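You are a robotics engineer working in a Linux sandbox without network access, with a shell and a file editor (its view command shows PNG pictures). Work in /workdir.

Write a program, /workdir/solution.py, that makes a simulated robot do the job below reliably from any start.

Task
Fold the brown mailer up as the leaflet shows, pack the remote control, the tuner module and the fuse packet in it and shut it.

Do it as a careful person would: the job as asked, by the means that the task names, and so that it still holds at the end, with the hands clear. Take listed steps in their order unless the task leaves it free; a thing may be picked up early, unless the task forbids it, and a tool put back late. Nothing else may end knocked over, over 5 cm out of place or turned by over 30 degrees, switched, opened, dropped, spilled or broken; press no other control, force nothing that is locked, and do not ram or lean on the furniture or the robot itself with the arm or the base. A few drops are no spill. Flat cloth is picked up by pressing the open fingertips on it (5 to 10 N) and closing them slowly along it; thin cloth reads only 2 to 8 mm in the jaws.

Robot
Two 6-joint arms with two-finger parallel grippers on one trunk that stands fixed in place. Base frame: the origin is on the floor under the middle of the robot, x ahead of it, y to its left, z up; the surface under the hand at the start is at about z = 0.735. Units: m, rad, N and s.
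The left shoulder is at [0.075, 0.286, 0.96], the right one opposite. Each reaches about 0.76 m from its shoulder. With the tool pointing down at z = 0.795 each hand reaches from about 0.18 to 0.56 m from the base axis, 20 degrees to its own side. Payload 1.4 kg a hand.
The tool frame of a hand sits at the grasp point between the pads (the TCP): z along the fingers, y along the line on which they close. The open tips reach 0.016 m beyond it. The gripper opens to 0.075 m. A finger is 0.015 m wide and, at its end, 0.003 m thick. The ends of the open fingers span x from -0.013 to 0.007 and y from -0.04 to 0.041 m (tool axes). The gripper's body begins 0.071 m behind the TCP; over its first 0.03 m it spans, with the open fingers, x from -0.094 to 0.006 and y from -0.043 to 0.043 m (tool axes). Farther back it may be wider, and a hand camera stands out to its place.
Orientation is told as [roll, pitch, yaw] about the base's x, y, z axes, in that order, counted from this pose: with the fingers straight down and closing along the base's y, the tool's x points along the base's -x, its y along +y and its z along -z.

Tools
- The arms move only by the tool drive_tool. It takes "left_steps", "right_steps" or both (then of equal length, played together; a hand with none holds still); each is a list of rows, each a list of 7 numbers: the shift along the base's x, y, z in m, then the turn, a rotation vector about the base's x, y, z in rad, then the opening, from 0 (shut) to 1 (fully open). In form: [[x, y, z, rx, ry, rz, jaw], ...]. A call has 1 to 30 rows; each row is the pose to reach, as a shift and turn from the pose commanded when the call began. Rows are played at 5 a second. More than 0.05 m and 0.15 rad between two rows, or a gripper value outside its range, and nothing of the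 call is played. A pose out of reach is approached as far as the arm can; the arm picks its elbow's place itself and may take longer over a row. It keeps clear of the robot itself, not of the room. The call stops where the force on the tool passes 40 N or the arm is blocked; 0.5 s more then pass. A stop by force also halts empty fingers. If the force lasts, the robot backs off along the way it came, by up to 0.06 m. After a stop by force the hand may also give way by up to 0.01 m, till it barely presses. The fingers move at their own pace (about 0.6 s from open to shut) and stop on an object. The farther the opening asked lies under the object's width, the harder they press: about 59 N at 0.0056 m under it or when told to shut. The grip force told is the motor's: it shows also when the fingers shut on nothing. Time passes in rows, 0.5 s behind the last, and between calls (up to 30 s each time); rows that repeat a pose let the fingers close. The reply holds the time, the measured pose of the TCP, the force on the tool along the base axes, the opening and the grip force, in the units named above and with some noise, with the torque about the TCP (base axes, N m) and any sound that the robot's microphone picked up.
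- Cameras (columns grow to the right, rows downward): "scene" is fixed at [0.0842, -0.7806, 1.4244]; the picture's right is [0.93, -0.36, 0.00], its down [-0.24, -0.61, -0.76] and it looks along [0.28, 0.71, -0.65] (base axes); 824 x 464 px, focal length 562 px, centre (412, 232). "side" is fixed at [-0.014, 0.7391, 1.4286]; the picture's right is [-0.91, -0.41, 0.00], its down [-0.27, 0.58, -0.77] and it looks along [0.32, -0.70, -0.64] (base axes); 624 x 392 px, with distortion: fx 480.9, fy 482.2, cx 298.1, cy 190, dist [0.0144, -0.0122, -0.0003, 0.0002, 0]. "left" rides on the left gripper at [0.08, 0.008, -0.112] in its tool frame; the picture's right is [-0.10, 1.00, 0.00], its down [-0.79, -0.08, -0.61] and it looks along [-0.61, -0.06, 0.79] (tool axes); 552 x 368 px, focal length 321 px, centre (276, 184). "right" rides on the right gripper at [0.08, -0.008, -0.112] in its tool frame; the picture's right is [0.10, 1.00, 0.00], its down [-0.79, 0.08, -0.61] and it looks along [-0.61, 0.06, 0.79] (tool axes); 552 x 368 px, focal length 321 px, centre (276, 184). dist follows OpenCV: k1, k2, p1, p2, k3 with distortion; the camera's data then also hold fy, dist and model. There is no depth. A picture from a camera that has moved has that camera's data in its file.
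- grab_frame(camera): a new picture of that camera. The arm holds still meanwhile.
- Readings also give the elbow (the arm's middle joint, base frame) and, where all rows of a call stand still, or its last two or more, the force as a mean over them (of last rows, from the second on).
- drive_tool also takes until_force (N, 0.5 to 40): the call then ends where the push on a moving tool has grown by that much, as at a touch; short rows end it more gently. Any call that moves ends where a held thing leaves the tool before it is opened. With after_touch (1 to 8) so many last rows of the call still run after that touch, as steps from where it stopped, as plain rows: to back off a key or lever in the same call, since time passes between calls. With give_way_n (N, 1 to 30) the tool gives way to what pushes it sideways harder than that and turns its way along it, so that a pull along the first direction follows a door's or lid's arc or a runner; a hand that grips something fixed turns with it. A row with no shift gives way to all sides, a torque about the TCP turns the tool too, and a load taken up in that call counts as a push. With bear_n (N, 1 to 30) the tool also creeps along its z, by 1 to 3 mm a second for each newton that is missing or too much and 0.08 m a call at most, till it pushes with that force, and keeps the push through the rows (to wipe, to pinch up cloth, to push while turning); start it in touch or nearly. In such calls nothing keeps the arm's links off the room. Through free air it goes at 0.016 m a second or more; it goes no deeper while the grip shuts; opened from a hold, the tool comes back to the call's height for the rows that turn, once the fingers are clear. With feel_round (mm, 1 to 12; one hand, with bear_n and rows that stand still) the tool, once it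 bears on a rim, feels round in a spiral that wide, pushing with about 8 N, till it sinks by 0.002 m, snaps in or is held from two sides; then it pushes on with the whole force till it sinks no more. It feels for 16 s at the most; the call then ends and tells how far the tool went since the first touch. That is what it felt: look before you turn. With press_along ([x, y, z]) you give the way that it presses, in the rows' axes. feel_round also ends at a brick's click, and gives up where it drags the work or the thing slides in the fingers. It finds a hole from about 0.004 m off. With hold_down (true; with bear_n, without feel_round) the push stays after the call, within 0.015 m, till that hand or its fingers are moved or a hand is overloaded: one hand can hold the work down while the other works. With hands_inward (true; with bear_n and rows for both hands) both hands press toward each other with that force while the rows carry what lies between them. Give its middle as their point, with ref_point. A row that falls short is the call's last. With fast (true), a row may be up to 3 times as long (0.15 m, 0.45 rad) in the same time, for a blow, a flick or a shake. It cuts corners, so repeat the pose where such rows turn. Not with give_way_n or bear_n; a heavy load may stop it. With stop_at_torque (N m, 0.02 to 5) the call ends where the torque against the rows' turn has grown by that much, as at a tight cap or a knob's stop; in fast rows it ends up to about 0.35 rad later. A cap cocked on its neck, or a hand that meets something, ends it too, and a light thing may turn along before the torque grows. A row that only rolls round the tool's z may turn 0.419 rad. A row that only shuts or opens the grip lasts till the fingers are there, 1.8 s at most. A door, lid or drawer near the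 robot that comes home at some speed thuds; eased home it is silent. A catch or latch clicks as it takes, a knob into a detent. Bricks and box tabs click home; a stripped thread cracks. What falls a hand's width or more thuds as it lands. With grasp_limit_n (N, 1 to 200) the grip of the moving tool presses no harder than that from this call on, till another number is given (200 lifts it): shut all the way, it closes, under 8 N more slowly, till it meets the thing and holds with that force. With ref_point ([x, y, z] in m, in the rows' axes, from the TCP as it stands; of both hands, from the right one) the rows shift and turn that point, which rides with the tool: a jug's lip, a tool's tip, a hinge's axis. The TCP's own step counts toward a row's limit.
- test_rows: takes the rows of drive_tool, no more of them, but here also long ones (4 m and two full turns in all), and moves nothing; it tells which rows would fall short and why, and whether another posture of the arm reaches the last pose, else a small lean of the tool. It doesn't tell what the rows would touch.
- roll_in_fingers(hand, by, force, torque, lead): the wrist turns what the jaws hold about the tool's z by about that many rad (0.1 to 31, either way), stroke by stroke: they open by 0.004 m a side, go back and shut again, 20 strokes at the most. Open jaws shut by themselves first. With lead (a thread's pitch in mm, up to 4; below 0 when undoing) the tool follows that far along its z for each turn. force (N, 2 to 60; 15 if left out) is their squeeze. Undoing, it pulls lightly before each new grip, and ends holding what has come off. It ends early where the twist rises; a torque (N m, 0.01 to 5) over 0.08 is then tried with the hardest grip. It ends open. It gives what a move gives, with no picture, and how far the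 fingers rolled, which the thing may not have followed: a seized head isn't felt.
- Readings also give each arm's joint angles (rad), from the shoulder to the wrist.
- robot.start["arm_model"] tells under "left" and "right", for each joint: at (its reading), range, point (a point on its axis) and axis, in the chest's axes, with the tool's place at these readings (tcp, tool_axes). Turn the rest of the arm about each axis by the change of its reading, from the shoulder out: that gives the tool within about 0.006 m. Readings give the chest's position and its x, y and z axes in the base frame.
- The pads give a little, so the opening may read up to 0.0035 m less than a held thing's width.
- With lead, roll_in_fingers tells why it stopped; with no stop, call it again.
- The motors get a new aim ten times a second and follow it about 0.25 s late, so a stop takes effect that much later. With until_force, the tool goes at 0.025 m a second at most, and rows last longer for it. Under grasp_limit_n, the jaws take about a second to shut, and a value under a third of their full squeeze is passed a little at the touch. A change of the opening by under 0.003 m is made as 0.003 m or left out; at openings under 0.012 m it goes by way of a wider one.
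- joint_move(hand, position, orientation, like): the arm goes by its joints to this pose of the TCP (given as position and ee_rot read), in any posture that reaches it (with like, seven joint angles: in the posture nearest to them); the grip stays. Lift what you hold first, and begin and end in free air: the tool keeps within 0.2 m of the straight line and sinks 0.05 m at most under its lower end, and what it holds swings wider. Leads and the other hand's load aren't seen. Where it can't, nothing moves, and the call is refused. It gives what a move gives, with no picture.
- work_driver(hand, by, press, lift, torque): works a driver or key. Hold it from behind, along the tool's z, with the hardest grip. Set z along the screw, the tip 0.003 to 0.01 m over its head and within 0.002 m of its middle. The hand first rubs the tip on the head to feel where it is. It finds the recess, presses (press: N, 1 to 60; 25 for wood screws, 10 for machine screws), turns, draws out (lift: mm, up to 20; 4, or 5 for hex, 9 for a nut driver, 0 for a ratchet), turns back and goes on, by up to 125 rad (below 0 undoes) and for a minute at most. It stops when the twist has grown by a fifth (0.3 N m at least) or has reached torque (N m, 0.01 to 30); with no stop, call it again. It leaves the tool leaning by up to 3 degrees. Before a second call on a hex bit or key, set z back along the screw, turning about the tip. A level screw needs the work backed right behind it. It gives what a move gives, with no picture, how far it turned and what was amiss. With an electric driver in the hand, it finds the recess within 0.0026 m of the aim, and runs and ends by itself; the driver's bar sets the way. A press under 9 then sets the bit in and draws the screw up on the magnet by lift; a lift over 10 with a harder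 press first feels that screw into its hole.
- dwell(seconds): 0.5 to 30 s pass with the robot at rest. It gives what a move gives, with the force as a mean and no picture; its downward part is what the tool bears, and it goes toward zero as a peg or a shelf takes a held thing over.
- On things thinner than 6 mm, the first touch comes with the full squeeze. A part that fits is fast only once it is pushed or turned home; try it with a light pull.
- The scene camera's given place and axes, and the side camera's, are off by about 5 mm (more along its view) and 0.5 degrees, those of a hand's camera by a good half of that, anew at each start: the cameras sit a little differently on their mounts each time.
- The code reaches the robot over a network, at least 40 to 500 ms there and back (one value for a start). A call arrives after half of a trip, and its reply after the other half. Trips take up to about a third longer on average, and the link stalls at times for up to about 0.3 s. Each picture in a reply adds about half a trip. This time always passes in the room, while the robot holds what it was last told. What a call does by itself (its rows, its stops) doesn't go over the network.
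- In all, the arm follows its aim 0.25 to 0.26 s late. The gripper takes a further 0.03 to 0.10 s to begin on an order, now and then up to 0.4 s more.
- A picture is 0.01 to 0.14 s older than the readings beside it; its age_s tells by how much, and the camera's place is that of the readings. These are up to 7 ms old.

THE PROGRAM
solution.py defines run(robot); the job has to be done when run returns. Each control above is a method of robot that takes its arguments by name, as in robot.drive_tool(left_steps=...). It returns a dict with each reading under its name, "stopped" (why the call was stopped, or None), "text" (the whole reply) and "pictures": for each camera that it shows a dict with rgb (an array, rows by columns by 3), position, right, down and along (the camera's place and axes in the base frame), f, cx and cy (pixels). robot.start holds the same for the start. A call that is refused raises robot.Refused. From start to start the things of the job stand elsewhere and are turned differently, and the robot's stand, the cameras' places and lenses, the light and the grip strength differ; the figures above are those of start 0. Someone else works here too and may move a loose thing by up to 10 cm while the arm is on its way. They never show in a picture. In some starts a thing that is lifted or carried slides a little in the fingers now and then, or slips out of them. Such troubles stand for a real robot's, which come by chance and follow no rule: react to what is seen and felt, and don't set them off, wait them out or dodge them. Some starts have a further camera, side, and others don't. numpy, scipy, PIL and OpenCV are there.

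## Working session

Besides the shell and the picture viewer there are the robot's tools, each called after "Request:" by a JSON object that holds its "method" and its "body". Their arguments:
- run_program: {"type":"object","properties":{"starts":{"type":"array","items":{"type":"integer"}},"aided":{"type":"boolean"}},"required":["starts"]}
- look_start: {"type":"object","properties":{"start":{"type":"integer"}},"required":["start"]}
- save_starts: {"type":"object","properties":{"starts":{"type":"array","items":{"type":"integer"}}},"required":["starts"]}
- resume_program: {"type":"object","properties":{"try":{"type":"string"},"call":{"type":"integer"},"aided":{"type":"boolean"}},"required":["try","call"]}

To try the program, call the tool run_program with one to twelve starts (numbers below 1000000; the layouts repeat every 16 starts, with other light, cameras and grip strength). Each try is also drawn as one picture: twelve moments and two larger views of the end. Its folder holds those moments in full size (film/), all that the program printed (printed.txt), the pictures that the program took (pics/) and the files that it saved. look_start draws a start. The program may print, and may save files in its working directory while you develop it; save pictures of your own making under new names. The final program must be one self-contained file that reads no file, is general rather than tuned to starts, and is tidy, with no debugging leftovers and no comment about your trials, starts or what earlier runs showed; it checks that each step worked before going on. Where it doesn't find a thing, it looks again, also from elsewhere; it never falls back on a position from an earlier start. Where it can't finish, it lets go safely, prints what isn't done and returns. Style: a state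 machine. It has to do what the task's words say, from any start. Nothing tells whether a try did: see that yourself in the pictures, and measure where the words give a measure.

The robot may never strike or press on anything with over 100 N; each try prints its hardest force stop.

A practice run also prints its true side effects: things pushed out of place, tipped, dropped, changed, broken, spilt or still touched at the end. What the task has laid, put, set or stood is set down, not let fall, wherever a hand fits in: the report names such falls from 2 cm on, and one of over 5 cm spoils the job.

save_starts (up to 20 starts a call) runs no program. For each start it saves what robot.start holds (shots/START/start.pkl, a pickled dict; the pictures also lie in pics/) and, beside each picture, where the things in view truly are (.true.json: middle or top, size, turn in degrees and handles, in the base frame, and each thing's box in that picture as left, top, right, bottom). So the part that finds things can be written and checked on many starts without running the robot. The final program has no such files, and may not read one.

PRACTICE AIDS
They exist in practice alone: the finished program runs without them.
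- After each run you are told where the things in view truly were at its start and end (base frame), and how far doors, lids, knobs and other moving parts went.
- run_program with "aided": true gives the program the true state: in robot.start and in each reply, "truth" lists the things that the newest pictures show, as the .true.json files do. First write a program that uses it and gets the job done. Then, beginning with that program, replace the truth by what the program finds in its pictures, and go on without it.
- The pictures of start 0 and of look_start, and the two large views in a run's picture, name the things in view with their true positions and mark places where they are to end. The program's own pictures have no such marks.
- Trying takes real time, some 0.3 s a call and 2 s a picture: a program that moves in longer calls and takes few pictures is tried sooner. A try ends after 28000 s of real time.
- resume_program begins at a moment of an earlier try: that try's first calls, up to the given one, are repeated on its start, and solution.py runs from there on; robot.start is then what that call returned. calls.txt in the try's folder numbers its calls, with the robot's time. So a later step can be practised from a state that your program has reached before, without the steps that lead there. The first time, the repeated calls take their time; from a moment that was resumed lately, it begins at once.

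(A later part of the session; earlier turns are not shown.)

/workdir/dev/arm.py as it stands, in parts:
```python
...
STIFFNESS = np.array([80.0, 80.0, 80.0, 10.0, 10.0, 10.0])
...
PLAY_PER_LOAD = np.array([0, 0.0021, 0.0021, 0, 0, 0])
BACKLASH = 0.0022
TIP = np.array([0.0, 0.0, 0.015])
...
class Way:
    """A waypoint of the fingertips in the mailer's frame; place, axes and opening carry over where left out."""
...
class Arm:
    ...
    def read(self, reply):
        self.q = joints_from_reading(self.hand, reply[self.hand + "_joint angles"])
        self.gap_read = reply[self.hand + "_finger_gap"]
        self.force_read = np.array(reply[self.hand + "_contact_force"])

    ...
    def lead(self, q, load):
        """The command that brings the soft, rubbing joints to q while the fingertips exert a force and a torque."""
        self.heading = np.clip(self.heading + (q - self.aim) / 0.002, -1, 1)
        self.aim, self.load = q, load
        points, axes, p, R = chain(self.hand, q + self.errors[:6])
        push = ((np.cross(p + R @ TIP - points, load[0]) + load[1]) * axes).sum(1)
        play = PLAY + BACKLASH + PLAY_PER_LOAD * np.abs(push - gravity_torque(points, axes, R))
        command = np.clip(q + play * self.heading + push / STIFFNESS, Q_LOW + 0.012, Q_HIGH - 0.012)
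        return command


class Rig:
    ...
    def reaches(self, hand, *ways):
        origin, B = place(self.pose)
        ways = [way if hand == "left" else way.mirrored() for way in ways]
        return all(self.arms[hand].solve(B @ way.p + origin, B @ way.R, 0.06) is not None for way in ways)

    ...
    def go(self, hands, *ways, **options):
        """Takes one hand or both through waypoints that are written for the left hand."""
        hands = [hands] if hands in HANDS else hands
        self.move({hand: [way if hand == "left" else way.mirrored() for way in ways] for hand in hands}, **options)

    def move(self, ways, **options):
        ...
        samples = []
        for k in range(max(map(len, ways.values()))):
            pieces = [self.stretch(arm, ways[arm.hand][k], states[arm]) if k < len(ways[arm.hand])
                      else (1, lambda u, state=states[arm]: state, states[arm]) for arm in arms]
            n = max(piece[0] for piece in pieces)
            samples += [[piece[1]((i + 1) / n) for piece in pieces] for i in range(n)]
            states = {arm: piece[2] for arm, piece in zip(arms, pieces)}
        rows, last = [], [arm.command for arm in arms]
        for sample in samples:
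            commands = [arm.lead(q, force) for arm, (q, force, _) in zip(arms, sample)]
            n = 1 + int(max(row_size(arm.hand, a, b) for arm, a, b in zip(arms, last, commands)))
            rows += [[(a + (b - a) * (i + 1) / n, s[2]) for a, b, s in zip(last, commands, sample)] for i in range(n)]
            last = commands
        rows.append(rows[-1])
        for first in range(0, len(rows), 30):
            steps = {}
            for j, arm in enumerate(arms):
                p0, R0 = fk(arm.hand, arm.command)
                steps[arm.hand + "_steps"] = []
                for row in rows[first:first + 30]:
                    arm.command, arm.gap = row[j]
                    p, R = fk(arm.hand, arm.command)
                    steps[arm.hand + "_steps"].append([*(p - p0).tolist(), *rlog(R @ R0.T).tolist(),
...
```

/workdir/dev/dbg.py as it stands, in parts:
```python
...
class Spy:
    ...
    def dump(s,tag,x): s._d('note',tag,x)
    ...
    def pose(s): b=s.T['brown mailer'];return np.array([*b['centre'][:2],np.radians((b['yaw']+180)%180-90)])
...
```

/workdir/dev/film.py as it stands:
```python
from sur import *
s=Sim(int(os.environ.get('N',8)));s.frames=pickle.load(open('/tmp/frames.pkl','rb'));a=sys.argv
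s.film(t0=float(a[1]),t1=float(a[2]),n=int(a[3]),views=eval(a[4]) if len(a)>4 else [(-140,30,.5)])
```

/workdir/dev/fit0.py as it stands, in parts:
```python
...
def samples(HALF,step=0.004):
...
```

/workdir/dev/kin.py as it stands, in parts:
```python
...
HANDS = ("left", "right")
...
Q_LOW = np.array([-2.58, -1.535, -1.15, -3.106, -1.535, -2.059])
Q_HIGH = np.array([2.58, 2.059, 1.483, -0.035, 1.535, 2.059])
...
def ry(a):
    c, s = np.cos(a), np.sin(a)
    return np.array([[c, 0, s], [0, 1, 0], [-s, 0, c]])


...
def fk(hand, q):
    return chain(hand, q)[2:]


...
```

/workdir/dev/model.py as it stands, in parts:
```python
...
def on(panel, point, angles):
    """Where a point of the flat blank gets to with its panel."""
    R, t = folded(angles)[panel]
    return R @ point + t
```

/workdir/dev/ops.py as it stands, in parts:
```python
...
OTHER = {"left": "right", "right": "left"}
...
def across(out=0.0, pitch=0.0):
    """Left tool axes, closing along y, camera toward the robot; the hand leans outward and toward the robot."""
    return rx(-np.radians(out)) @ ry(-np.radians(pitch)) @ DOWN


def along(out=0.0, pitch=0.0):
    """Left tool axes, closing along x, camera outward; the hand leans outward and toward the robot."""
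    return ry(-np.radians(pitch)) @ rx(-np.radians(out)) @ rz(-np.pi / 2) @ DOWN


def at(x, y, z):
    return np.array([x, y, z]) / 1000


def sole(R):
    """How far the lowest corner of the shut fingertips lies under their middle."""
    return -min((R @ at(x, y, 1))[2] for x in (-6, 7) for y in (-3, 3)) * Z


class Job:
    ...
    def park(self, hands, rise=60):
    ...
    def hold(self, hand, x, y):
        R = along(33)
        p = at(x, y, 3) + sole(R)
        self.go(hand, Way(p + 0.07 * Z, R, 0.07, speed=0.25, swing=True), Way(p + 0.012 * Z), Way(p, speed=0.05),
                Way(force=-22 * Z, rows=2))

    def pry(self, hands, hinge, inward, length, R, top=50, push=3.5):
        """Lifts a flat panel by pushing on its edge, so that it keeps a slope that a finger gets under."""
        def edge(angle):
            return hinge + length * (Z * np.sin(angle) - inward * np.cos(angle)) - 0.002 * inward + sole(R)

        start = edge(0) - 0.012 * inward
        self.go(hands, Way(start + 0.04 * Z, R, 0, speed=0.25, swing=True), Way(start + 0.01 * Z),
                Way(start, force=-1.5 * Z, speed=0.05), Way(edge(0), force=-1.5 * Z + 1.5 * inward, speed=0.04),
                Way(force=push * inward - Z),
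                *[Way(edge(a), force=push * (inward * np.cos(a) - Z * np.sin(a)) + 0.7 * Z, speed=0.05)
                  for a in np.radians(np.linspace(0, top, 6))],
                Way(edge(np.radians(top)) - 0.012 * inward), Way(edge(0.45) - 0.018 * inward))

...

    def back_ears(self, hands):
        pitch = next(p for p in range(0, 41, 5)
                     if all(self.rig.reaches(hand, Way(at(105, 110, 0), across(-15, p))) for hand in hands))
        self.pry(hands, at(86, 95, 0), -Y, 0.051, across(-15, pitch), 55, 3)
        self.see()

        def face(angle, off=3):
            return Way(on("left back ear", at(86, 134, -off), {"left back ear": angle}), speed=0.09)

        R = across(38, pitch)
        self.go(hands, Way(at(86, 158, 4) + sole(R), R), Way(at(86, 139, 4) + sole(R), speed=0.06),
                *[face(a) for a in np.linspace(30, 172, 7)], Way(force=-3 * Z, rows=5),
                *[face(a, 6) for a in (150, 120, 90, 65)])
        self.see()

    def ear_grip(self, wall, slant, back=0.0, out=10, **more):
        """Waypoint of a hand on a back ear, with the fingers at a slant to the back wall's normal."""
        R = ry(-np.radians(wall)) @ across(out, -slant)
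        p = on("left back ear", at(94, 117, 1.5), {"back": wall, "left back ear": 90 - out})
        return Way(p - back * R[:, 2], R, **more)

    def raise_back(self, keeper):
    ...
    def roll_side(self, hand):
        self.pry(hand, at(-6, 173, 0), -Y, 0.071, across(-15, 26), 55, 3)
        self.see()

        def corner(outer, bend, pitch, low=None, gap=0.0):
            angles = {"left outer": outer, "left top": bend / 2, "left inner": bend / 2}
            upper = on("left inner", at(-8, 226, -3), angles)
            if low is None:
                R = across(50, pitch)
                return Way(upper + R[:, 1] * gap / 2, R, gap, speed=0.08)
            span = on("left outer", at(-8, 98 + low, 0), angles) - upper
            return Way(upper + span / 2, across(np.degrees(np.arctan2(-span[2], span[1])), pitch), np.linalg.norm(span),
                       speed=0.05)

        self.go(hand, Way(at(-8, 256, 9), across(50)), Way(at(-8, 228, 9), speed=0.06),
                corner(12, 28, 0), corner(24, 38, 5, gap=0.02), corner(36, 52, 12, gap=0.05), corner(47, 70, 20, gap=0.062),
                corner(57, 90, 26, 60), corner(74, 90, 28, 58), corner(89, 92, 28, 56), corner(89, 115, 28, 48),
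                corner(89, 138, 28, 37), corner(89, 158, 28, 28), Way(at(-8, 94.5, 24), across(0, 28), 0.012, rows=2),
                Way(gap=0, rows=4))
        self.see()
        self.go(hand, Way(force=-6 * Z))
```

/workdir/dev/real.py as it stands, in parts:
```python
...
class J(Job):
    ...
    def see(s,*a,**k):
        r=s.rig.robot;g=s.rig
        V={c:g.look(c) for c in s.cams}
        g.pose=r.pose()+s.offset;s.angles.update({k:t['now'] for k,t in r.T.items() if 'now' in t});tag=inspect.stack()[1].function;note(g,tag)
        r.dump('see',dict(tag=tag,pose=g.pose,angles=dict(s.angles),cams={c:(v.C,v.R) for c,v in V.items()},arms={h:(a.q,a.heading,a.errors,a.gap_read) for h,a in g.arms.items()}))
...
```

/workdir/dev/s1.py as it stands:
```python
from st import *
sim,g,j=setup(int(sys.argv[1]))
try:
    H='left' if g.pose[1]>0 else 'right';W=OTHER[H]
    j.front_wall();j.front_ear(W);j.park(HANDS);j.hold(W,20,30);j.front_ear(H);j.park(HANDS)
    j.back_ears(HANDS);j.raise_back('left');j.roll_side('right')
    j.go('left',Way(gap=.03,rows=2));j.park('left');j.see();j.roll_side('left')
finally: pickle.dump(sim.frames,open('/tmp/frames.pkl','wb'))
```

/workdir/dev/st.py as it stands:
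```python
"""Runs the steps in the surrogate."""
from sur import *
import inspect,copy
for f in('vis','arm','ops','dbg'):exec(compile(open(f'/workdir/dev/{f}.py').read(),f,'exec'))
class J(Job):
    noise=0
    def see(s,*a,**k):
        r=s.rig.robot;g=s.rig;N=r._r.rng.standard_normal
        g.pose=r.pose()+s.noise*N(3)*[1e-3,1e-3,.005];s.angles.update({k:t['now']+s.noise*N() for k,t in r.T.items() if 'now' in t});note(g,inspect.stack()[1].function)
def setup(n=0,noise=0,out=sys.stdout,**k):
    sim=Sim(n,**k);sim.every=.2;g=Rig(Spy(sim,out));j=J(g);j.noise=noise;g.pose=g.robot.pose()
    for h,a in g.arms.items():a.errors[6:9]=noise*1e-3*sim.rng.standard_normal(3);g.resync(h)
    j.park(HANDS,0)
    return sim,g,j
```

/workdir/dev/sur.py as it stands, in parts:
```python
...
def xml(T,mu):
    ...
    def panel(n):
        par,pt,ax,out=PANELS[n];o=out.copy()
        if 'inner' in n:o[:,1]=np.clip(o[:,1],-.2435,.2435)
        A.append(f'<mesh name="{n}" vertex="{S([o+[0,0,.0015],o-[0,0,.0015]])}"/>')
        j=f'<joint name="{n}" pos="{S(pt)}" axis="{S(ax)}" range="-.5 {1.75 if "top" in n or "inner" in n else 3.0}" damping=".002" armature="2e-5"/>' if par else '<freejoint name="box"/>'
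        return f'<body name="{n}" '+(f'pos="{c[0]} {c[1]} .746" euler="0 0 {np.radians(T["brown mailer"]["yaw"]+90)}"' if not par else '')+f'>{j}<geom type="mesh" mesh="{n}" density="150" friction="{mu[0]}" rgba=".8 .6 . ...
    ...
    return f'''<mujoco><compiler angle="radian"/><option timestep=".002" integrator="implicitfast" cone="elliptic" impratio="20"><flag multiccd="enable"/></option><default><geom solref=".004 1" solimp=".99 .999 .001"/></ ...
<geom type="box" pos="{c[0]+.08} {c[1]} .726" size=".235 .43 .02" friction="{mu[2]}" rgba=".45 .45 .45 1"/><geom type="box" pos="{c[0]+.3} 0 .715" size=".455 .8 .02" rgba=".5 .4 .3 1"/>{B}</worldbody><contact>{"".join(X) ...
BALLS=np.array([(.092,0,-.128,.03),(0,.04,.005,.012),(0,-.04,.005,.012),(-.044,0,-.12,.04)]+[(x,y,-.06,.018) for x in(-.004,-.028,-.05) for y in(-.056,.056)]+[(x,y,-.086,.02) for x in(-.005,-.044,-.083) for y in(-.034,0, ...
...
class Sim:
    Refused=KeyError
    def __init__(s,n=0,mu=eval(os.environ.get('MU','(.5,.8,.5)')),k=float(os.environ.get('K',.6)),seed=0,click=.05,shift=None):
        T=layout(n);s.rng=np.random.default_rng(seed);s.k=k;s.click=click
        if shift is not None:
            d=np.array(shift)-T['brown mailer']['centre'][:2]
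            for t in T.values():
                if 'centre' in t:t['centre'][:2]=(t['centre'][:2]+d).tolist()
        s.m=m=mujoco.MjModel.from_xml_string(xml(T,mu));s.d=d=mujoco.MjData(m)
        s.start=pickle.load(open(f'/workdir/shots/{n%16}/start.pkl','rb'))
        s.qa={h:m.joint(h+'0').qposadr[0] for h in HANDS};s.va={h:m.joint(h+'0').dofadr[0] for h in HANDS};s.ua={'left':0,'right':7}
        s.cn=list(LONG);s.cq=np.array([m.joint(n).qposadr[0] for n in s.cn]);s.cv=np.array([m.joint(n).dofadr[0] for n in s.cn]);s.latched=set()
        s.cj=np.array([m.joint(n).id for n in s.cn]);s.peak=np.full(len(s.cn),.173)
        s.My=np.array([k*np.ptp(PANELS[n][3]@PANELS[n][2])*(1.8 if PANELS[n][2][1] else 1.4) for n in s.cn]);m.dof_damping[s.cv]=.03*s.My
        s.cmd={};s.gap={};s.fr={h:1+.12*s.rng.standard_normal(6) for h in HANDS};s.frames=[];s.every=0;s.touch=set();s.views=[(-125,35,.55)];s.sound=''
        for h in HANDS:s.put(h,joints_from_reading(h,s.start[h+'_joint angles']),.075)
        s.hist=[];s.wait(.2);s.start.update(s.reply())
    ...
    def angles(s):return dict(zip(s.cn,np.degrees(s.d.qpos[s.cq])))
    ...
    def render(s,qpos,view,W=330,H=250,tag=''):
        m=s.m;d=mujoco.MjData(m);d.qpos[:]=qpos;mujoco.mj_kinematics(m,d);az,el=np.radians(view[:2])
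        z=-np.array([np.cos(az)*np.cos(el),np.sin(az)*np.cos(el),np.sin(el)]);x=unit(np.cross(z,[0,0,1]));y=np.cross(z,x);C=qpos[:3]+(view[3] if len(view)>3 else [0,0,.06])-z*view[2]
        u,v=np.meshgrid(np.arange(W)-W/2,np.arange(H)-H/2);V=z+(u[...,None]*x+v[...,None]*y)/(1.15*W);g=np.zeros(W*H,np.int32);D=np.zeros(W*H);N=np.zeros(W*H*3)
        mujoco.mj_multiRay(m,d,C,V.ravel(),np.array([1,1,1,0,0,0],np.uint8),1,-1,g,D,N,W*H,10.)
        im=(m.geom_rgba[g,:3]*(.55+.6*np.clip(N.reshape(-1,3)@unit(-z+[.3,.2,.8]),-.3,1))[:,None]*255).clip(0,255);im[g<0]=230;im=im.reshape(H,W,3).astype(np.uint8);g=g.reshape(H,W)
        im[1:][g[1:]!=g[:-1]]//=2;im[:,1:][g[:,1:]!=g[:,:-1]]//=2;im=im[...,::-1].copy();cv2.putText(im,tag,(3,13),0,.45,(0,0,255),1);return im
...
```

```bash
cd /workdir/dev && python3 - <<'E'
import re
s=open('sur.py').read()
s=s.replace("'(.5,.8,.5)'","'(.75,.8,.75)'").replace("""{1.75 if "top" in n or "inner" in n else 3.0}""","""{1.75 if "top" in n or "inner" in n else 3.0 if "ear" in n else 2.38}""")
open('sur.py','w').write(s)
s=open('ops.py').read()
a=s.index('    def pry(');b=s.index('    def back_ears(')
s=s[:a]+'''    def pry(self, hands, hinge, inward, length, R, push=6.0, start=0.0, top=55, moment=0.04):
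        """Lifts a flat panel by pushing on its edge, so that it keeps a slope that a finger gets under."""
        start, top = np.radians([start, top])
        depth = np.clip(length * np.sin(start), 0, 0.022)

        def edge(angle):
            return hinge + length * (Z * np.sin(angle) - inward * np.cos(angle)) - 0.002 * inward - depth * Z + sole(R)

        def load(angle):
            lift = moment / length * min(1, (angle - start) / (0.25 + start))
            return inward * (push * np.cos(angle) + lift * np.sin(angle)) + Z * (lift * np.cos(angle) - push * np.sin(angle))

        first = edge(start) - 0.01 * inward
        self.go(hands, Way(first + 0.035 * Z, R, 0, speed=0.25, swing=True), Way(first + 0.01 * Z),
                Way(first, force=-3.5 * Z, speed=0.05), Way(edge(start), force=3.5 * (inward - Z), speed=0.04),
                Way(force=push * inward - 2 * Z), Way(force=load(start)),
                *[Way(edge(a), force=load(a), speed=0.05) for a in np.linspace(start, top, 6)[1:]],
                Way(edge(top) - 0.02 * inward), Way(first + 0.03 * Z))

    def front_wall(self, hand):
        for _ in range(7):
            angle = self.angles["front"]
            if angle > 22:
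                break
            if angle < 2.5:
                self.pry(hand, at(-56.5, 60, 0), X, 0.0705, along(12, -8), 12, 0, 35, 0.22)
            else:
                self.pry(hand, at(-56.5, 60, 0), X, 0.0705, along(12), 7, angle, 64, 0.22)
            self.see()
        self.overfold_front(hand)
        self.see()

    def overfold_front(self, hand):
        start = self.angles["front"]

        def push(angle, R, share=1.0):
            turn = ry(np.radians(angle))
            if angle < 90:
                p, force = on("front", at(-127, 60, 1.5), {"front": angle}) - at(3, 0, 22), (3, 0, 3.1)
            else:
                p, force = on("front", at(-108, 60, -3), {"front": angle}), (1, 0, 5)
            return Way(p + sole(R), R, force=turn @ force * share, speed=0.08)

        R = along(12)
        first = push(start, R).p
        self.go(hand, Way(first + at(-10, 0, 25), R, 0, speed=0.25, swing=True), Way(first - 0.008 * X, speed=0.06),
                Way(first, force=3 * X, speed=0.04, rows=2),
                *[push(a, R) for a in np.linspace(start, 88, 6)[1:]], *[push(a, along(25, 5)) for a in (105, 122, 138)],
                Way(force=6 * (X - Z), rows=15), *[push(a, along(25, 5), 0) for a in (125, 100)],
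                Way(at(-85, 60, 60)))

    def front_ear(self, hand):
        def pin(x, y, z, gap, pitch, **more):
            R = along(25, pitch)
            return Way(at(x, y, z) - R[:, 1] * gap / 2000, R, gap / 1000, speed=0.08, **more)

        self.go(hand, Way(at(-95, 135, 55), along(25, 20), 0, speed=0.25, swing=True), pin(-74, 134, 16, 0, 20),
                pin(-55, 134, 16, 0, 20), pin(-35, 126, 16, 0, 14), pin(-24, 112, 18, 0, 4), pin(-21, 104, 22, 64, 0),
                pin(-21, 84, 26, 64, 0), pin(-28, 68, 28, 52, 0), pin(-40, 60, 28, 32, 0), pin(-52, 60, 28, 8, 0),
                Way(rows=5), pin(-36, 62, 28, 44, 0), pin(-22, 82, 28, 60, 0), pin(-22, 112, 28, 60, 0))
        self.see()

'''+s[b:]
s=s.replace("across(-15, pitch), 55, 3)","across(-18, pitch))").replace("across(-15, p))","across(-18, p))")
s=s.replace('''        self.pry(hand, at(-6, 173, 0), -Y, 0.071, across(-15, 26), 55, 3)
        self.see()

''','')
s=s.replace('''    def ear_grip(''','''    def pry_sides(self, hands):
        self.pry(hands, at(0, 173, 0), -Y, 0.071, across(-20), top=62, moment=0.07)
        self.see()

    def ear_grip(''')
open('ops.py','w').write(s)
open('s1.py','w').write('''from st import *
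sim,g,j=setup(int(sys.argv[1]))
try:
    H='left' if g.pose[1]>0 else 'right';W=OTHER[H]
    j.back_ears(HANDS);j.park(HANDS);j.pry_sides(HANDS);j.park(HANDS)
    j.hold(H,58,50);j.front_wall(W);j.front_ear(W);j.park(HANDS);j.hold(W,58,50);j.front_ear(H);j.park(HANDS)
    j.raise_back('left');j.roll_side('right')
    j.go('left',Way(gap=.03,rows=2));j.park('left');j.see();j.roll_side('left')
finally: pickle.dump(sim.frames,open('/tmp/frames.pkl','wb'))
''')
E
time python3 s1.py 8 | cut -c1-200
```

```text
10 !  TOUCH {"{'arms': (-35, 20)}"}
10 back_ears l(0,2,0)F(0,0,0) r(-1,-2,-3)F(0,0,0) (358,7,0) -0 lbe=18 rbe=18
18 back_ears l(-1,2,-3)F(0,0,0) r(-2,-2,-2)F(0,0,0) (361,7,0) 0 lbe=91 rbe=90
29 pry_sides l(-3,2,-3)F(0,0,0) r(-2,-2,-2)F(0,0,0) (361,8,0) 0 lt=3 li=19 rt=3 ri=18
41 front_wall l(-4,2,-0)F(1,1,26) r(4,-5,-2)F(0,0,0) (363,7,0) 1 front=9
47 !  TOUCH {"{'right-body': (5, 6)}"}
47 front_wall l(-4,2,-0)F(1,-0,23) r(-1,-2,-2)F(0,0,0) (363,7,0) 1 front=24
56 front_wall l(-4,3,-0)F(1,1,26) r(-1,-2,-3)F(0,0,0) (367,7,0) 2 front=69
64 front_ear l(-4,3,-0)F(-2,4,30) r(-4,-2,-4)F(0,0,0) (367,7,0) 2 rfe=89
81 front_ear l(-1,1,-2)F(0,0,0) r(-4,-1,-0)F(-1,-3,30) (366,8,0) 2 lfe=92
93 raise_back l(-5,-3,-3)F(-0,-1,1) r(-3,1,-4)F(0,1,-0) (353,7,4) 2 back=42 lbe=80 rbe=80
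97 !  TOUCH {'right camera/right front ear'}
99 !  TOUCH {'right camera/right front ear'}
105 !  TOUCH {'left camera/left front ear', 'left camera/front'}
105 raise_back l(-17,1,1)F(13,-22,2) r(-1,-1,-0)F(0,0,0) (371,15,4) -5 front=47 back=82 lfe=86 lbe=92 rbe=90
112 !  TOUCH {'left camera/left front ear', 'left camera/front'}
115 !  TOUCH {'left camera/left front ear', 'left camera/front'}
115 roll_side l(-20,-1,-7)F(14,1,7) r(1,0,-1)F(0,0,0) (374,13,1) -6 front=36 back=91 lfe=96 rt=38 ri=31
117 !  TOUCH {'left camera/left front ear', 'left camera/front'}
118 !  TOUCH {'left camera/left front ear', 'left camera/front'}
122 !  TOUCH {'left camera/left front ear', 'left camera/front'}
122 <module> l(-1,1,-2)F(0,0,0) r(-2,-6,-6)F(1,-0,2) (382,6,0) -9 front=27 back=49 lfe=92
132 roll_side l(-2,-0,-3)F(0,0,0) r(-4,-7,-6)F(0,0,0) (379,-15,0) -9 front=35
real	0m14.730s
user	0m14.811s
sys	0m0.056s
```

```bash
cd /workdir/dev && python3 film.py 88 108 8 "[(-90,15,.6)]"
```

```text
(no output)
```

View /workdir/v.png

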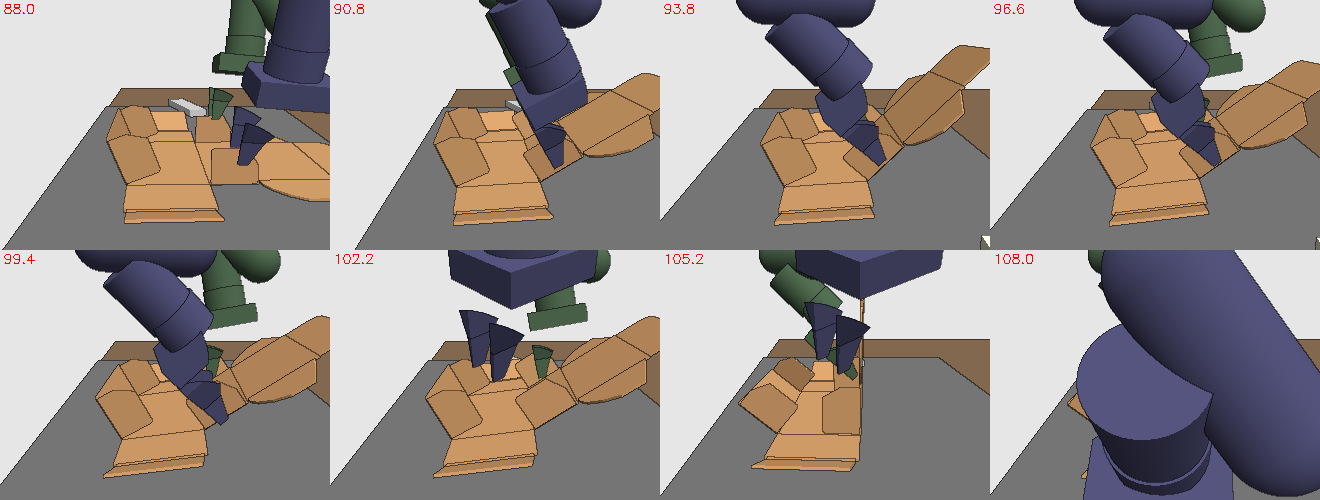

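```bash
cd /workdir/dev && cat > ed.py <<'E'
"""put('name', text): replaces a method in ops.py, or adds it at the end."""
import re
def put(text,f='/workdir/dev/ops.py'):
    s=open(f).read()
    for m in re.split(r'(?m)^(?=    def )',text.strip('\n')+'\n')[1:]:
        name=re.match(r'    def (\w+)',m).group(1);m=m.rstrip('\n')+'\n'
        k=re.search(r'(?ms)^    def %s\(.*?(?=\n    def |\n\n\S|\Z)'%name,s)
        s=s[:k.start()]+m+s[k.end():] if k else s.rstrip('\n')+'\n\n'+m
    open(f,'w').write(s)
def sub(a,b,f='/workdir/dev/ops.py'):
    s=open(f).read();assert a in s,a;open(f,'w').write(s.replace(a,b))
E
python3 - <<'E'
from ed import *
put('''
    def slide(self, shift):
        """Pushes the flat blank along x by the edges of both side flaps."""
        way, R = np.sign(shift) * X, along(8)
        start = at(0, 205, 0) - 0.064 * way + sole(R)
        end = start + (0.0095 + abs(shift)) * way
        self.go(HANDS, Way(start + 0.04 * Z, R, 0, speed=0.25, swing=True), Way(start + 0.01 * Z),
                Way(start, force=-2.5 * Z, speed=0.05), Way(force=2 * way - 2.5 * Z), Way(end, force=2 * way - 2.5 * Z, speed=0.06),
                Way(end - 0.006 * way + 0.004 * Z), Way(end - 0.006 * way + 0.04 * Z))
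        self.see()

    def ear_grip(self, wall, slant, back=0.0, out=20, **more):
        """Waypoint of a hand on a back ear, with the fingers at a slant to the back wall's normal."""
        R = ry(-np.radians(wall)) @ across(out, -slant)
        p = on("left back ear", at(94, 117, 1.5), {"back": wall, "left back ear": 90 - out})
        return Way(p - back * R[:, 2], R, **more)

    def raise_back(self, keeper):
        grip = self.ear_grip
        both, alone = dict(force=-3 * Z, torque=-0.2 * Y), dict(force=-6 * Z - 2 * X, torque=-0.2 * Y)
        self.go(HANDS, grip(0, 0, 0.045, 8, gap=0.045, speed=0.25, swing=True), grip(0, 0, out=8, speed=0.08), Way(gap=0, rows=4),
                *[grip(a, 0, **both) for a in np.linspace(0, 46, 6)[1:]])
        self.see()
        self.go(OTHER[keeper], Way(**alone))
        self.go(keeper, Way(gap=0.024, rows=2), grip(46, 40), Way(gap=0, rows=4), Way(**alone))
        self.go(OTHER[keeper], Way(gap=0.03, rows=2))
        self.park(OTHER[keeper])
        self.go(keeper, *[grip(a, 40, **alone) for a in (58, 70, 80, 88)], grip(90, 40, force=-14 * Z, rows=2))
        self.see()
''')
s=open('sur.py').read()
s=s.replace("g=np.zeros(W*H,np.int32);","g=np.zeros(W*H,np.int32);m.bvh_aabb[:m.body_bvhnum.sum(),3:]=3;").replace("(1.15*W)","(2.3*W)").replace("-z*view[2]","-2*z*view[2]")
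open('sur.py','w').write(s)
sub("    j.back_ears(HANDS);","    dx=np.clip(g.pose[0],.36,.385)-g.pose[0]\n    if abs(dx)>.008:j.slide(dx)\n    j.back_ears(HANDS);",'s1.py')
E
time python3 s1.py 8 | cut -c1-200;python3 film.py 104 120 12 "[(-150,20,.55)]"
```

```text
10 !  TOUCH {"{'arms': (-35, 20)}"}
10 back_ears l(0,2,0)F(0,0,0) r(-1,-2,-3)F(0,0,0) (358,7,0) -0 lbe=18 rbe=18
18 back_ears l(-1,2,-3)F(0,0,0) r(-2,-2,-2)F(0,0,0) (361,7,0) 0 lbe=91 rbe=90
29 pry_sides l(-3,2,-3)F(0,0,0) r(-2,-2,-2)F(0,0,0) (361,8,0) 0 lt=3 li=19 rt=3 ri=18
41 front_wall l(-4,2,-0)F(1,1,26) r(4,-5,-2)F(0,0,0) (363,7,0) 1 front=9
47 !  TOUCH {"{'right-body': (5, 6)}"}
47 front_wall l(-4,2,-0)F(1,-0,23) r(-1,-2,-2)F(0,0,0) (363,7,0) 1 front=24
56 front_wall l(-4,3,-0)F(1,1,26) r(-1,-2,-3)F(0,0,0) (367,7,0) 2 front=69
64 front_ear l(-4,3,-0)F(-2,4,30) r(-4,-2,-4)F(0,0,0) (367,7,0) 2 rfe=89
81 front_ear l(-1,1,-2)F(0,0,0) r(-4,-1,-0)F(-1,-3,30) (366,8,0) 2 lfe=92
90 raise_back l(-10,-3,-8)F(1,-2,3) r(-10,4,-8)F(-2,3,-1) (347,8,2) 2 back=41 lbe=69 rbe=69
103 !  TOUCH {'left camera/left inner', "{'left-body': (-9, 11)}"}
103 raise_back l(-34,29,-31)F(-5,1,17) r(-1,0,-1)F(0,0,0) (265,8,14) 14 back=14 lbe=0 rbe=90
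110 !  TOUCH {'left camera/left inner', "{'left-body': (-9, 1), 'right-body': (-9, 24)}"}
113 !  sound: a click TOUCH {"{'left-body': (-9, 1), 'right-body': (-30, 7)}"}
113 roll_side l(-32,30,-31)F(-6,2,20) r(2,2,3)F(3,-13,11) (265,10,0) 14 back=-0 ro=88 rt=78 ri=100
114 !  TOUCH {"{'left-body': (-9, 1), 'right-body': (-30, 1)}"}
116 !  TOUCH {"{'left-body': (4, 1), 'right-body': (-30, 1)}"}
118 !  TOUCH {"{'right-body': (-30, 1), 'left-body': (-3, 2)}"}
118 <module> l(-1,1,-1)F(0,0,0) r(-11,-5,-9)F(-2,1,7) (256,3,0) 14 front=66 lbe=4Traceback (most recent call last):
  File "/workdir/dev/s1.py", line 10, in <module>
    j.go('left',Way(gap=.03,rows=2));j.park('left');j.see();j.roll_side('left')
                                                            ~~~~~~~~~~~^^^^^^^^
  File "ops", line 159, in roll_side
  File "arm", line 162, in go
  File "arm", line 170, in move
  File "arm", line 151, in stretch
  File "arm", line 148, in joints
st.Trouble: the left hand does not reach

real	0m16.122s
user	0m16.259s
sys	0m0.060s
```

View /workdir/v.png

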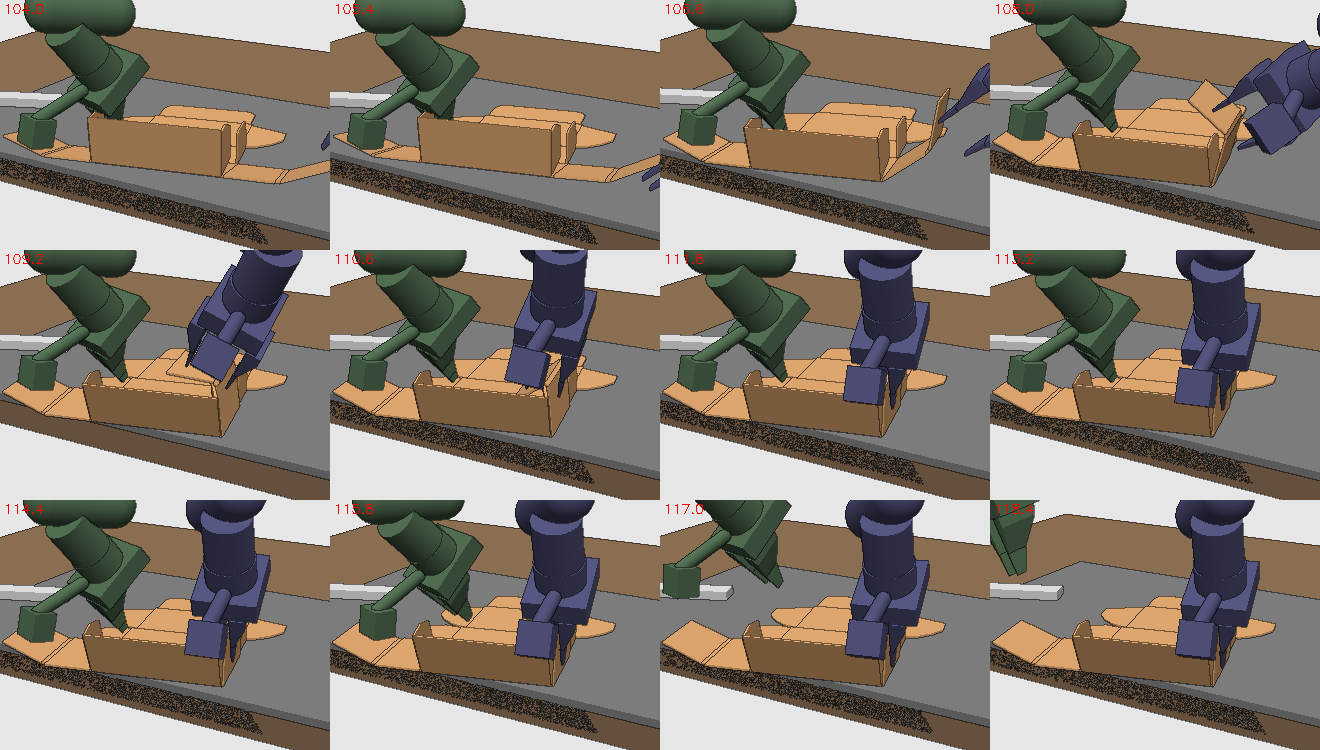

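```bash
cd /workdir/dev && python3 - <<'E'
from ed import *
sub('''        self.heading = np.clip(self.heading + (q - self.aim) / 0.002, -1, 1)
''','''        step = q - self.aim
        self.heading = np.clip(self.heading + step / 0.002, -1, 1)
''','arm.py')
sub('''        command = np.clip(q + play * self.heading + push / STIFFNESS, Q_LOW + 0.012, Q_HIGH - 0.012)
        return command
''','''        return np.clip(q + play * self.heading + LAG * step + push / STIFFNESS, Q_LOW + 0.012, Q_HIGH - 0.012)
''','arm.py')
sub("BACKLASH = ","LAG = np.array([0, 0, 0, 0.42, 0.42, 0.42])\nBACKLASH = ",'arm.py')
sub("        for sample in samples:","        for sample in samples + samples[-1:]:",'arm.py')
sub("        rows.append(rows[-1])\n","",'arm.py')
sub('pos="{c[0]+.3} 0 .715"','pos="{c[0]+.3} 0 .7145"','sur.py');sub('size=".455 .8 .02"','size=".456 .8 .02"','sur.py')
E
time python3 s1.py 8 2>&1| cut -c1-200|tail -n +9;python3 film.py 90 104 12 "[(-150,20,.55)]"
```

```text
65 front_ear l(-2,1,-0)F(0,1,25) r(-4,-2,-4)F(0,0,0) (366,8,0) 2 rfe=89
82 front_ear l(-2,1,-2)F(0,0,0) r(-2,1,-0)F(1,0,22) (365,10,0) 2 lfe=92
92 raise_back l(-5,-2,-5)F(6,-1,-6) r(-3,4,-4)F(-8,19,7) (353,10,3) 2 back=42 lbe=69 rbe=70
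105 !  TOUCH {"{'left-body': (-5, 12)}"}
105 raise_back l(-37,10,-31)F(-0,-1,9) r(-4,-1,-0)F(0,0,0) (259,49,16) -8 back=16 lbe=73 rbe=90
Traceback (most recent call last):
  File "/workdir/dev/s1.py", line 9, in <module>
    j.raise_back('left');j.roll_side('right')
                         ~~~~~~~~~~~^^^^^^^^^
  File "ops", line 159, in roll_side
  File "arm", line 163, in go
  File "arm", line 171, in move
  File "arm", line 152, in stretch
  File "arm", line 149, in joints
st.Trouble: the right hand does not reach
real	0m13.736s
user	0m13.878s
sys	0m0.062s
```

View /workdir/v.png

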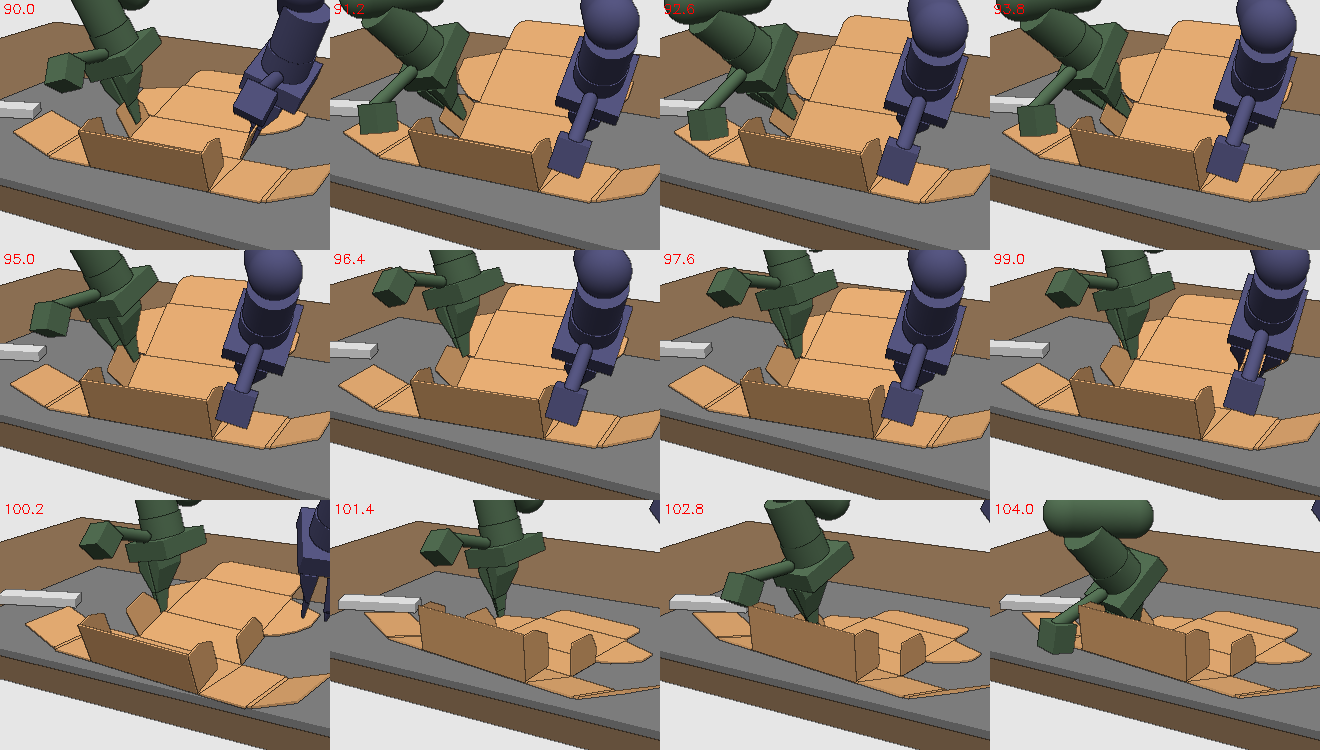

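```bash
cd /workdir/dev && python3 - <<'E'
from ed import *
put('''
    def raise_back(self, hand):
        """Raises the back wall by its ear, stroke by stroke, and ends pressing the ear down on the base."""
        grip = self.ear_grip
        for _ in range(6):
            start = self.angles["back"]
            slant = next(s for s in np.arange(min(40, start + 14), -40, -2)
                         if self.rig.reaches(hand, grip(start, s), grip(start, s, 0.045, 8)))
            top = min(90, slant + 52)
            out = np.clip(95 - self.angles[hand + " back ear"], 0, 30)
            self.go(hand, grip(start, slant, 0.05, out, gap=0.04, speed=0.25, swing=True), grip(start, slant, 0.02, out),
                    grip(start, slant, speed=0.06), Way(gap=0, rows=4),
                    *[grip(a, slant, force=ry(-np.radians(a)) @ (-3, 0, 1) - 2 * Z, torque=-0.15 * Y, rows=2)
                      for a in np.linspace(start, top, 6)[1:]])
            if top == 90:
                self.go(hand, Way(force=-14 * Z - X, rows=2))
                self.see()
                return
            self.go(hand, *[grip(a, slant) for a in np.linspace(top, 0.55 * top - 4, 3)[1:]], Way(gap=0.04, rows=2),
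                    grip(0.55 * top - 4, slant, 0.05))
            self.see()
''')
sub("j.hold(W,58,50);j.front_ear(H);j.park(HANDS)","j.hold(W,8,25);j.front_ear(H);j.park(H)",'s1.py')
sub("j.raise_back('left');j.roll_side('right')","j.raise_back(H);j.park(W);j.see();j.roll_side(W)",'s1.py')
sub("j.go('left',Way(gap=.03,rows=2));j.park('left');j.see();j.roll_side('left')","j.go(H,Way(gap=.03,rows=2));j.park(H);j.see();j.roll_side(H)",'s1.py')
E
for n in 8 1; do python3 s1.py $n 2>&1| cut -c1-200|tail -n +9;done
```

```text
65 front_ear l(-2,1,-0)F(0,1,25) r(-4,-2,-4)F(0,0,0) (366,8,0) 2 rfe=89
82 front_ear l(-2,1,-2)F(0,0,0) r(-3,1,-0)F(-0,0,22) (365,10,0) 2 lfe=93
95 raise_back l(-1,0,-1)F(0,0,0) r(-2,-2,-0)F(1,-4,31) (355,20,0) 2 back=20
105 raise_back l(-2,1,-1)F(0,0,0) r(-3,-4,-0)F(0,-4,32) (351,24,0) 5 back=31 rbe=87
111 !  TOUCH {'right link3/flap'}
112 !  TOUCH {'right link3/flap', "{'left-body': (-18, 2)}"}
112 raise_back l(2,2,1)F(4,5,12) r(-10,-6,-1)F(-8,-7,56) (347,25,-0) 8 back=78 lbe=71 rbe=30
116 !  TOUCH {'right link3/flap', "{'left-body': (-18, 1)}"}
116 <module> l(-5,4,-3)F(-3,5,14) r(-3,-1,-2)F(0,0,0) (341,27,0) 7 back=82 rbe=37
122 !  TOUCH {'left palm/left wing', "{'left-body': (-18, 1)}"}
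126 !  TOUCH {'left palm/left wing', "{'left-body': (-18, 1)}"}
126 roll_side l(-23,14,-21)F(-22,9,53) r(5,-39,22)F(3,-15,1) (326,37,-0) 5 back=91 lw=-4 rt=22 ri=102
127 !  TOUCH {'left palm/left wing', "{'left-body': (-18, 1)}"}
129 !  TOUCH {"{'left-body': (-3, 1)}", 'left palm/left front ear', 'left palm/left wing'}
132 !  TOUCH {"{'left-body': (-15, 2)}"}
132 <module> l(-4,-0,-1)F(0,0,0) r(9,-54,23)F(-8,-2,32) (332,40,0) 3 back=48 lbe=91 lw=-0 rt=0 ri=104
139 !  TOUCH {"{'left-body': (5, 25)}"}
142 !  TOUCH {"{'left-body': (-4, 10)}"}
142 roll_side l(-2,2,-2)F(0,2,4) r(11,-53,18)F(-4,-5,25) (332,43,0) 4 li=22
144 !  TOUCH {"{'left-body': (-15, 1)}"}
65 front_wall l(-2,1,-3)F(0,0,0) r(-1,1,-0)F(3,-2,29) (399,-109,0) -1 front=27
75 front_wall l(-2,0,-2)F(0,0,0) r(-1,0,-0)F(1,-0,22) (401,-109,0) -2 front=67
82 front_ear l(0,1,-2)F(0,0,0) r(-1,1,-0)F(1,-0,24) (401,-109,0) -2 lfe=90
99 front_ear l(-4,-0,-0)F(-1,1,26) r(-5,-1,-3)F(0,0,0) (401,-110,0) -2 rfe=92
112 raise_back l(-5,7,-1)F(1,1,24) r(-4,0,-4)F(0,0,0) (387,-118,0) -3 back=19
122 raise_back l(-6,5,-1)F(0,3,30) r(-2,-0,-2)F(0,0,0) (385,-122,0) -6 back=31 lbe=89
128 !  TOUCH {'left link3/flap'}
129 !  TOUCH {'left link3/flap', "{'right-body': (2, 3)}"}
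129 raise_back l(-8,7,-1)F(-6,4,30) r(-2,-1,-2)F(-4,-4,20) (384,-120,0) -10 back=82 lid=-3 lbe=37 rbe=68
133 !  TOUCH {'left link3/flap', "{'right-body': (2, 14)}"}
133 <module> l(-1,3,-1)F(0,0,0) r(-16,-3,-10)F(-7,-19,23) (379,-116,0) -14 back=86 lid=-0 lbe=46 rbe=62
140 !  TOUCH {'right palm/right wing', "{'right-body': (2, 30)}"}
144 !  TOUCH {'right palm/right wing', "{'right-body': (2, 15)}"}
144 roll_side l(3,27,20)F(-3,6,16) r(-24,-6,-17)F(-0,0,13) (368,-119,1) -11 back=90 lid=-3 lbe=59 lt=102 li=32 rw=-5
145 !  TOUCH {'right palm/right wing', "{'right-body': (2, 2)}"}
147 !  TOUCH {'right palm/right wing', 'right palm/right front ear'}
149 <module> l(7,35,29)F(-3,2,24) r(-4,1,0)F(0,0,0) (377,-125,0) -8 back=48 lid=-0 lbe=46 lt=84 li=38 rbe=90 rw=-0
160 roll_side l(8,54,33)F(-4,4,16) r(-1,0,-1)F(-0,2,4) (374,-125,1) -10 lo=-3 lt=67 rt=37 ri=32
```

```bash
cd /workdir/dev && cat > tl.py <<'E'
from sur import *
s=Sim(8);a=sys.argv;last={};t=-9
for q,tag in pickle.load(open('/tmp/frames.pkl','rb')):
    T=float(tag.split()[0])
    if float(a[1])<=T<=float(a[2]) and T>=t+float(a[3])-.01:
        t=T;o=[];B=Rot.from_quat([*q[4:7],q[3]])
        for n,x in zip(s.cn,np.degrees(q[s.cq])):
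            if abs(x-last.get(n,0))>2:last[n]=x;o.append((''.join(w[0] for w in n.split()) if ' ' in n else n)+'=%.0f'%x)
        for h in HANDS:
            p,R=fk(h,q[s.qa[h]:s.qa[h]+6]);p=B.inv().apply(p+.015*R[:,2]-q[:3])*1e3;g=q[s.qa[h]+6]*2e3
            if np.abs(np.append(p,g)-last.get(h,0)).max()>1.5:last[h]=np.append(p,g);o.append(h[0].upper()+'(%.0f,%.0f,%.0f|%.0f)'%(*p,g))
        print(t,'%.0f,%.0f,%.0f'%tuple(q[:3]*1e3-[0,0,746]),'%.0f,%.0f,%.0f'%tuple(B.as_euler('xyz',degrees=True)),*o)
E
python3 s1.py 8 >/dev/null 2>&1; python3 tl.py 85 95 .4
```

```text
85.0 365,10,0 0,0,2 front=69 lfe=93 lbe=91 lt=3 li=19 rfe=89 rbe=90 rt=3 ri=18 L(-32,201,128|60) R(6,-25,8|70)
85.4 365,10,0 0,0,2
85.8 365,10,0 0,0,2 L(-8,193,133|57)
86.2 365,10,0 0,0,2 L(44,163,132|50)
86.6 365,10,0 0,0,2 L(88,127,106|43)
87.0 365,10,0 0,0,2 L(104,97,65|40)
87.4 365,10,0 0,0,2 L(95,99,36|40)
87.8 365,10,0 0,0,2 L(98,98,31|40)
88.2 365,10,0 0,0,2 lbe=82 L(93,104,18|30)
88.6 365,10,0 0,0,2 lbe=72 L(94,103,20|10)
89.0 365,12,0 0,-0,2 lbe=69 L(94,102,20|1) R(7,-27,8|70)
89.4 364,16,0 -0,-0,2 back=4 lbe=72 L(93,101,22|1) R(8,-33,8|70)
89.8 359,18,0 0,-0,2 back=13 L(89,101,27|3) R(14,-36,8|70)
90.2 359,18,0 0,-0,2 back=25 L(83,101,34|3)
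90.6 358,18,0 0,-0,2 back=37 L(76,101,39|3)
91.0 357,18,0 0,-0,2 back=50 L(67,101,42|3)
91.4 356,20,0 0,0,2 back=53 L(65,100,42|0) R(17,-39,8|70)
91.8 355,20,0 0,-0,2 L(65,100,42|3)
92.2 355,20,0 0,-0,2
92.6 355,20,0 0,-0,2 back=44 L(72,100,41|3)
93.0 355,20,0 0,-0,2 back=34 L(79,100,37|3)
93.4 355,20,0 0,-0,2 back=23 L(85,101,32|3)
93.8 355,20,0 0,-0,2 back=20 lbe=91 L(84,97,34|38)
94.2 355,20,0 0,-0,2 L(78,101,57|40)
94.6 355,20,0 0,0,2 L(71,110,82|40)
95.0 355,20,0 0,0,2
```

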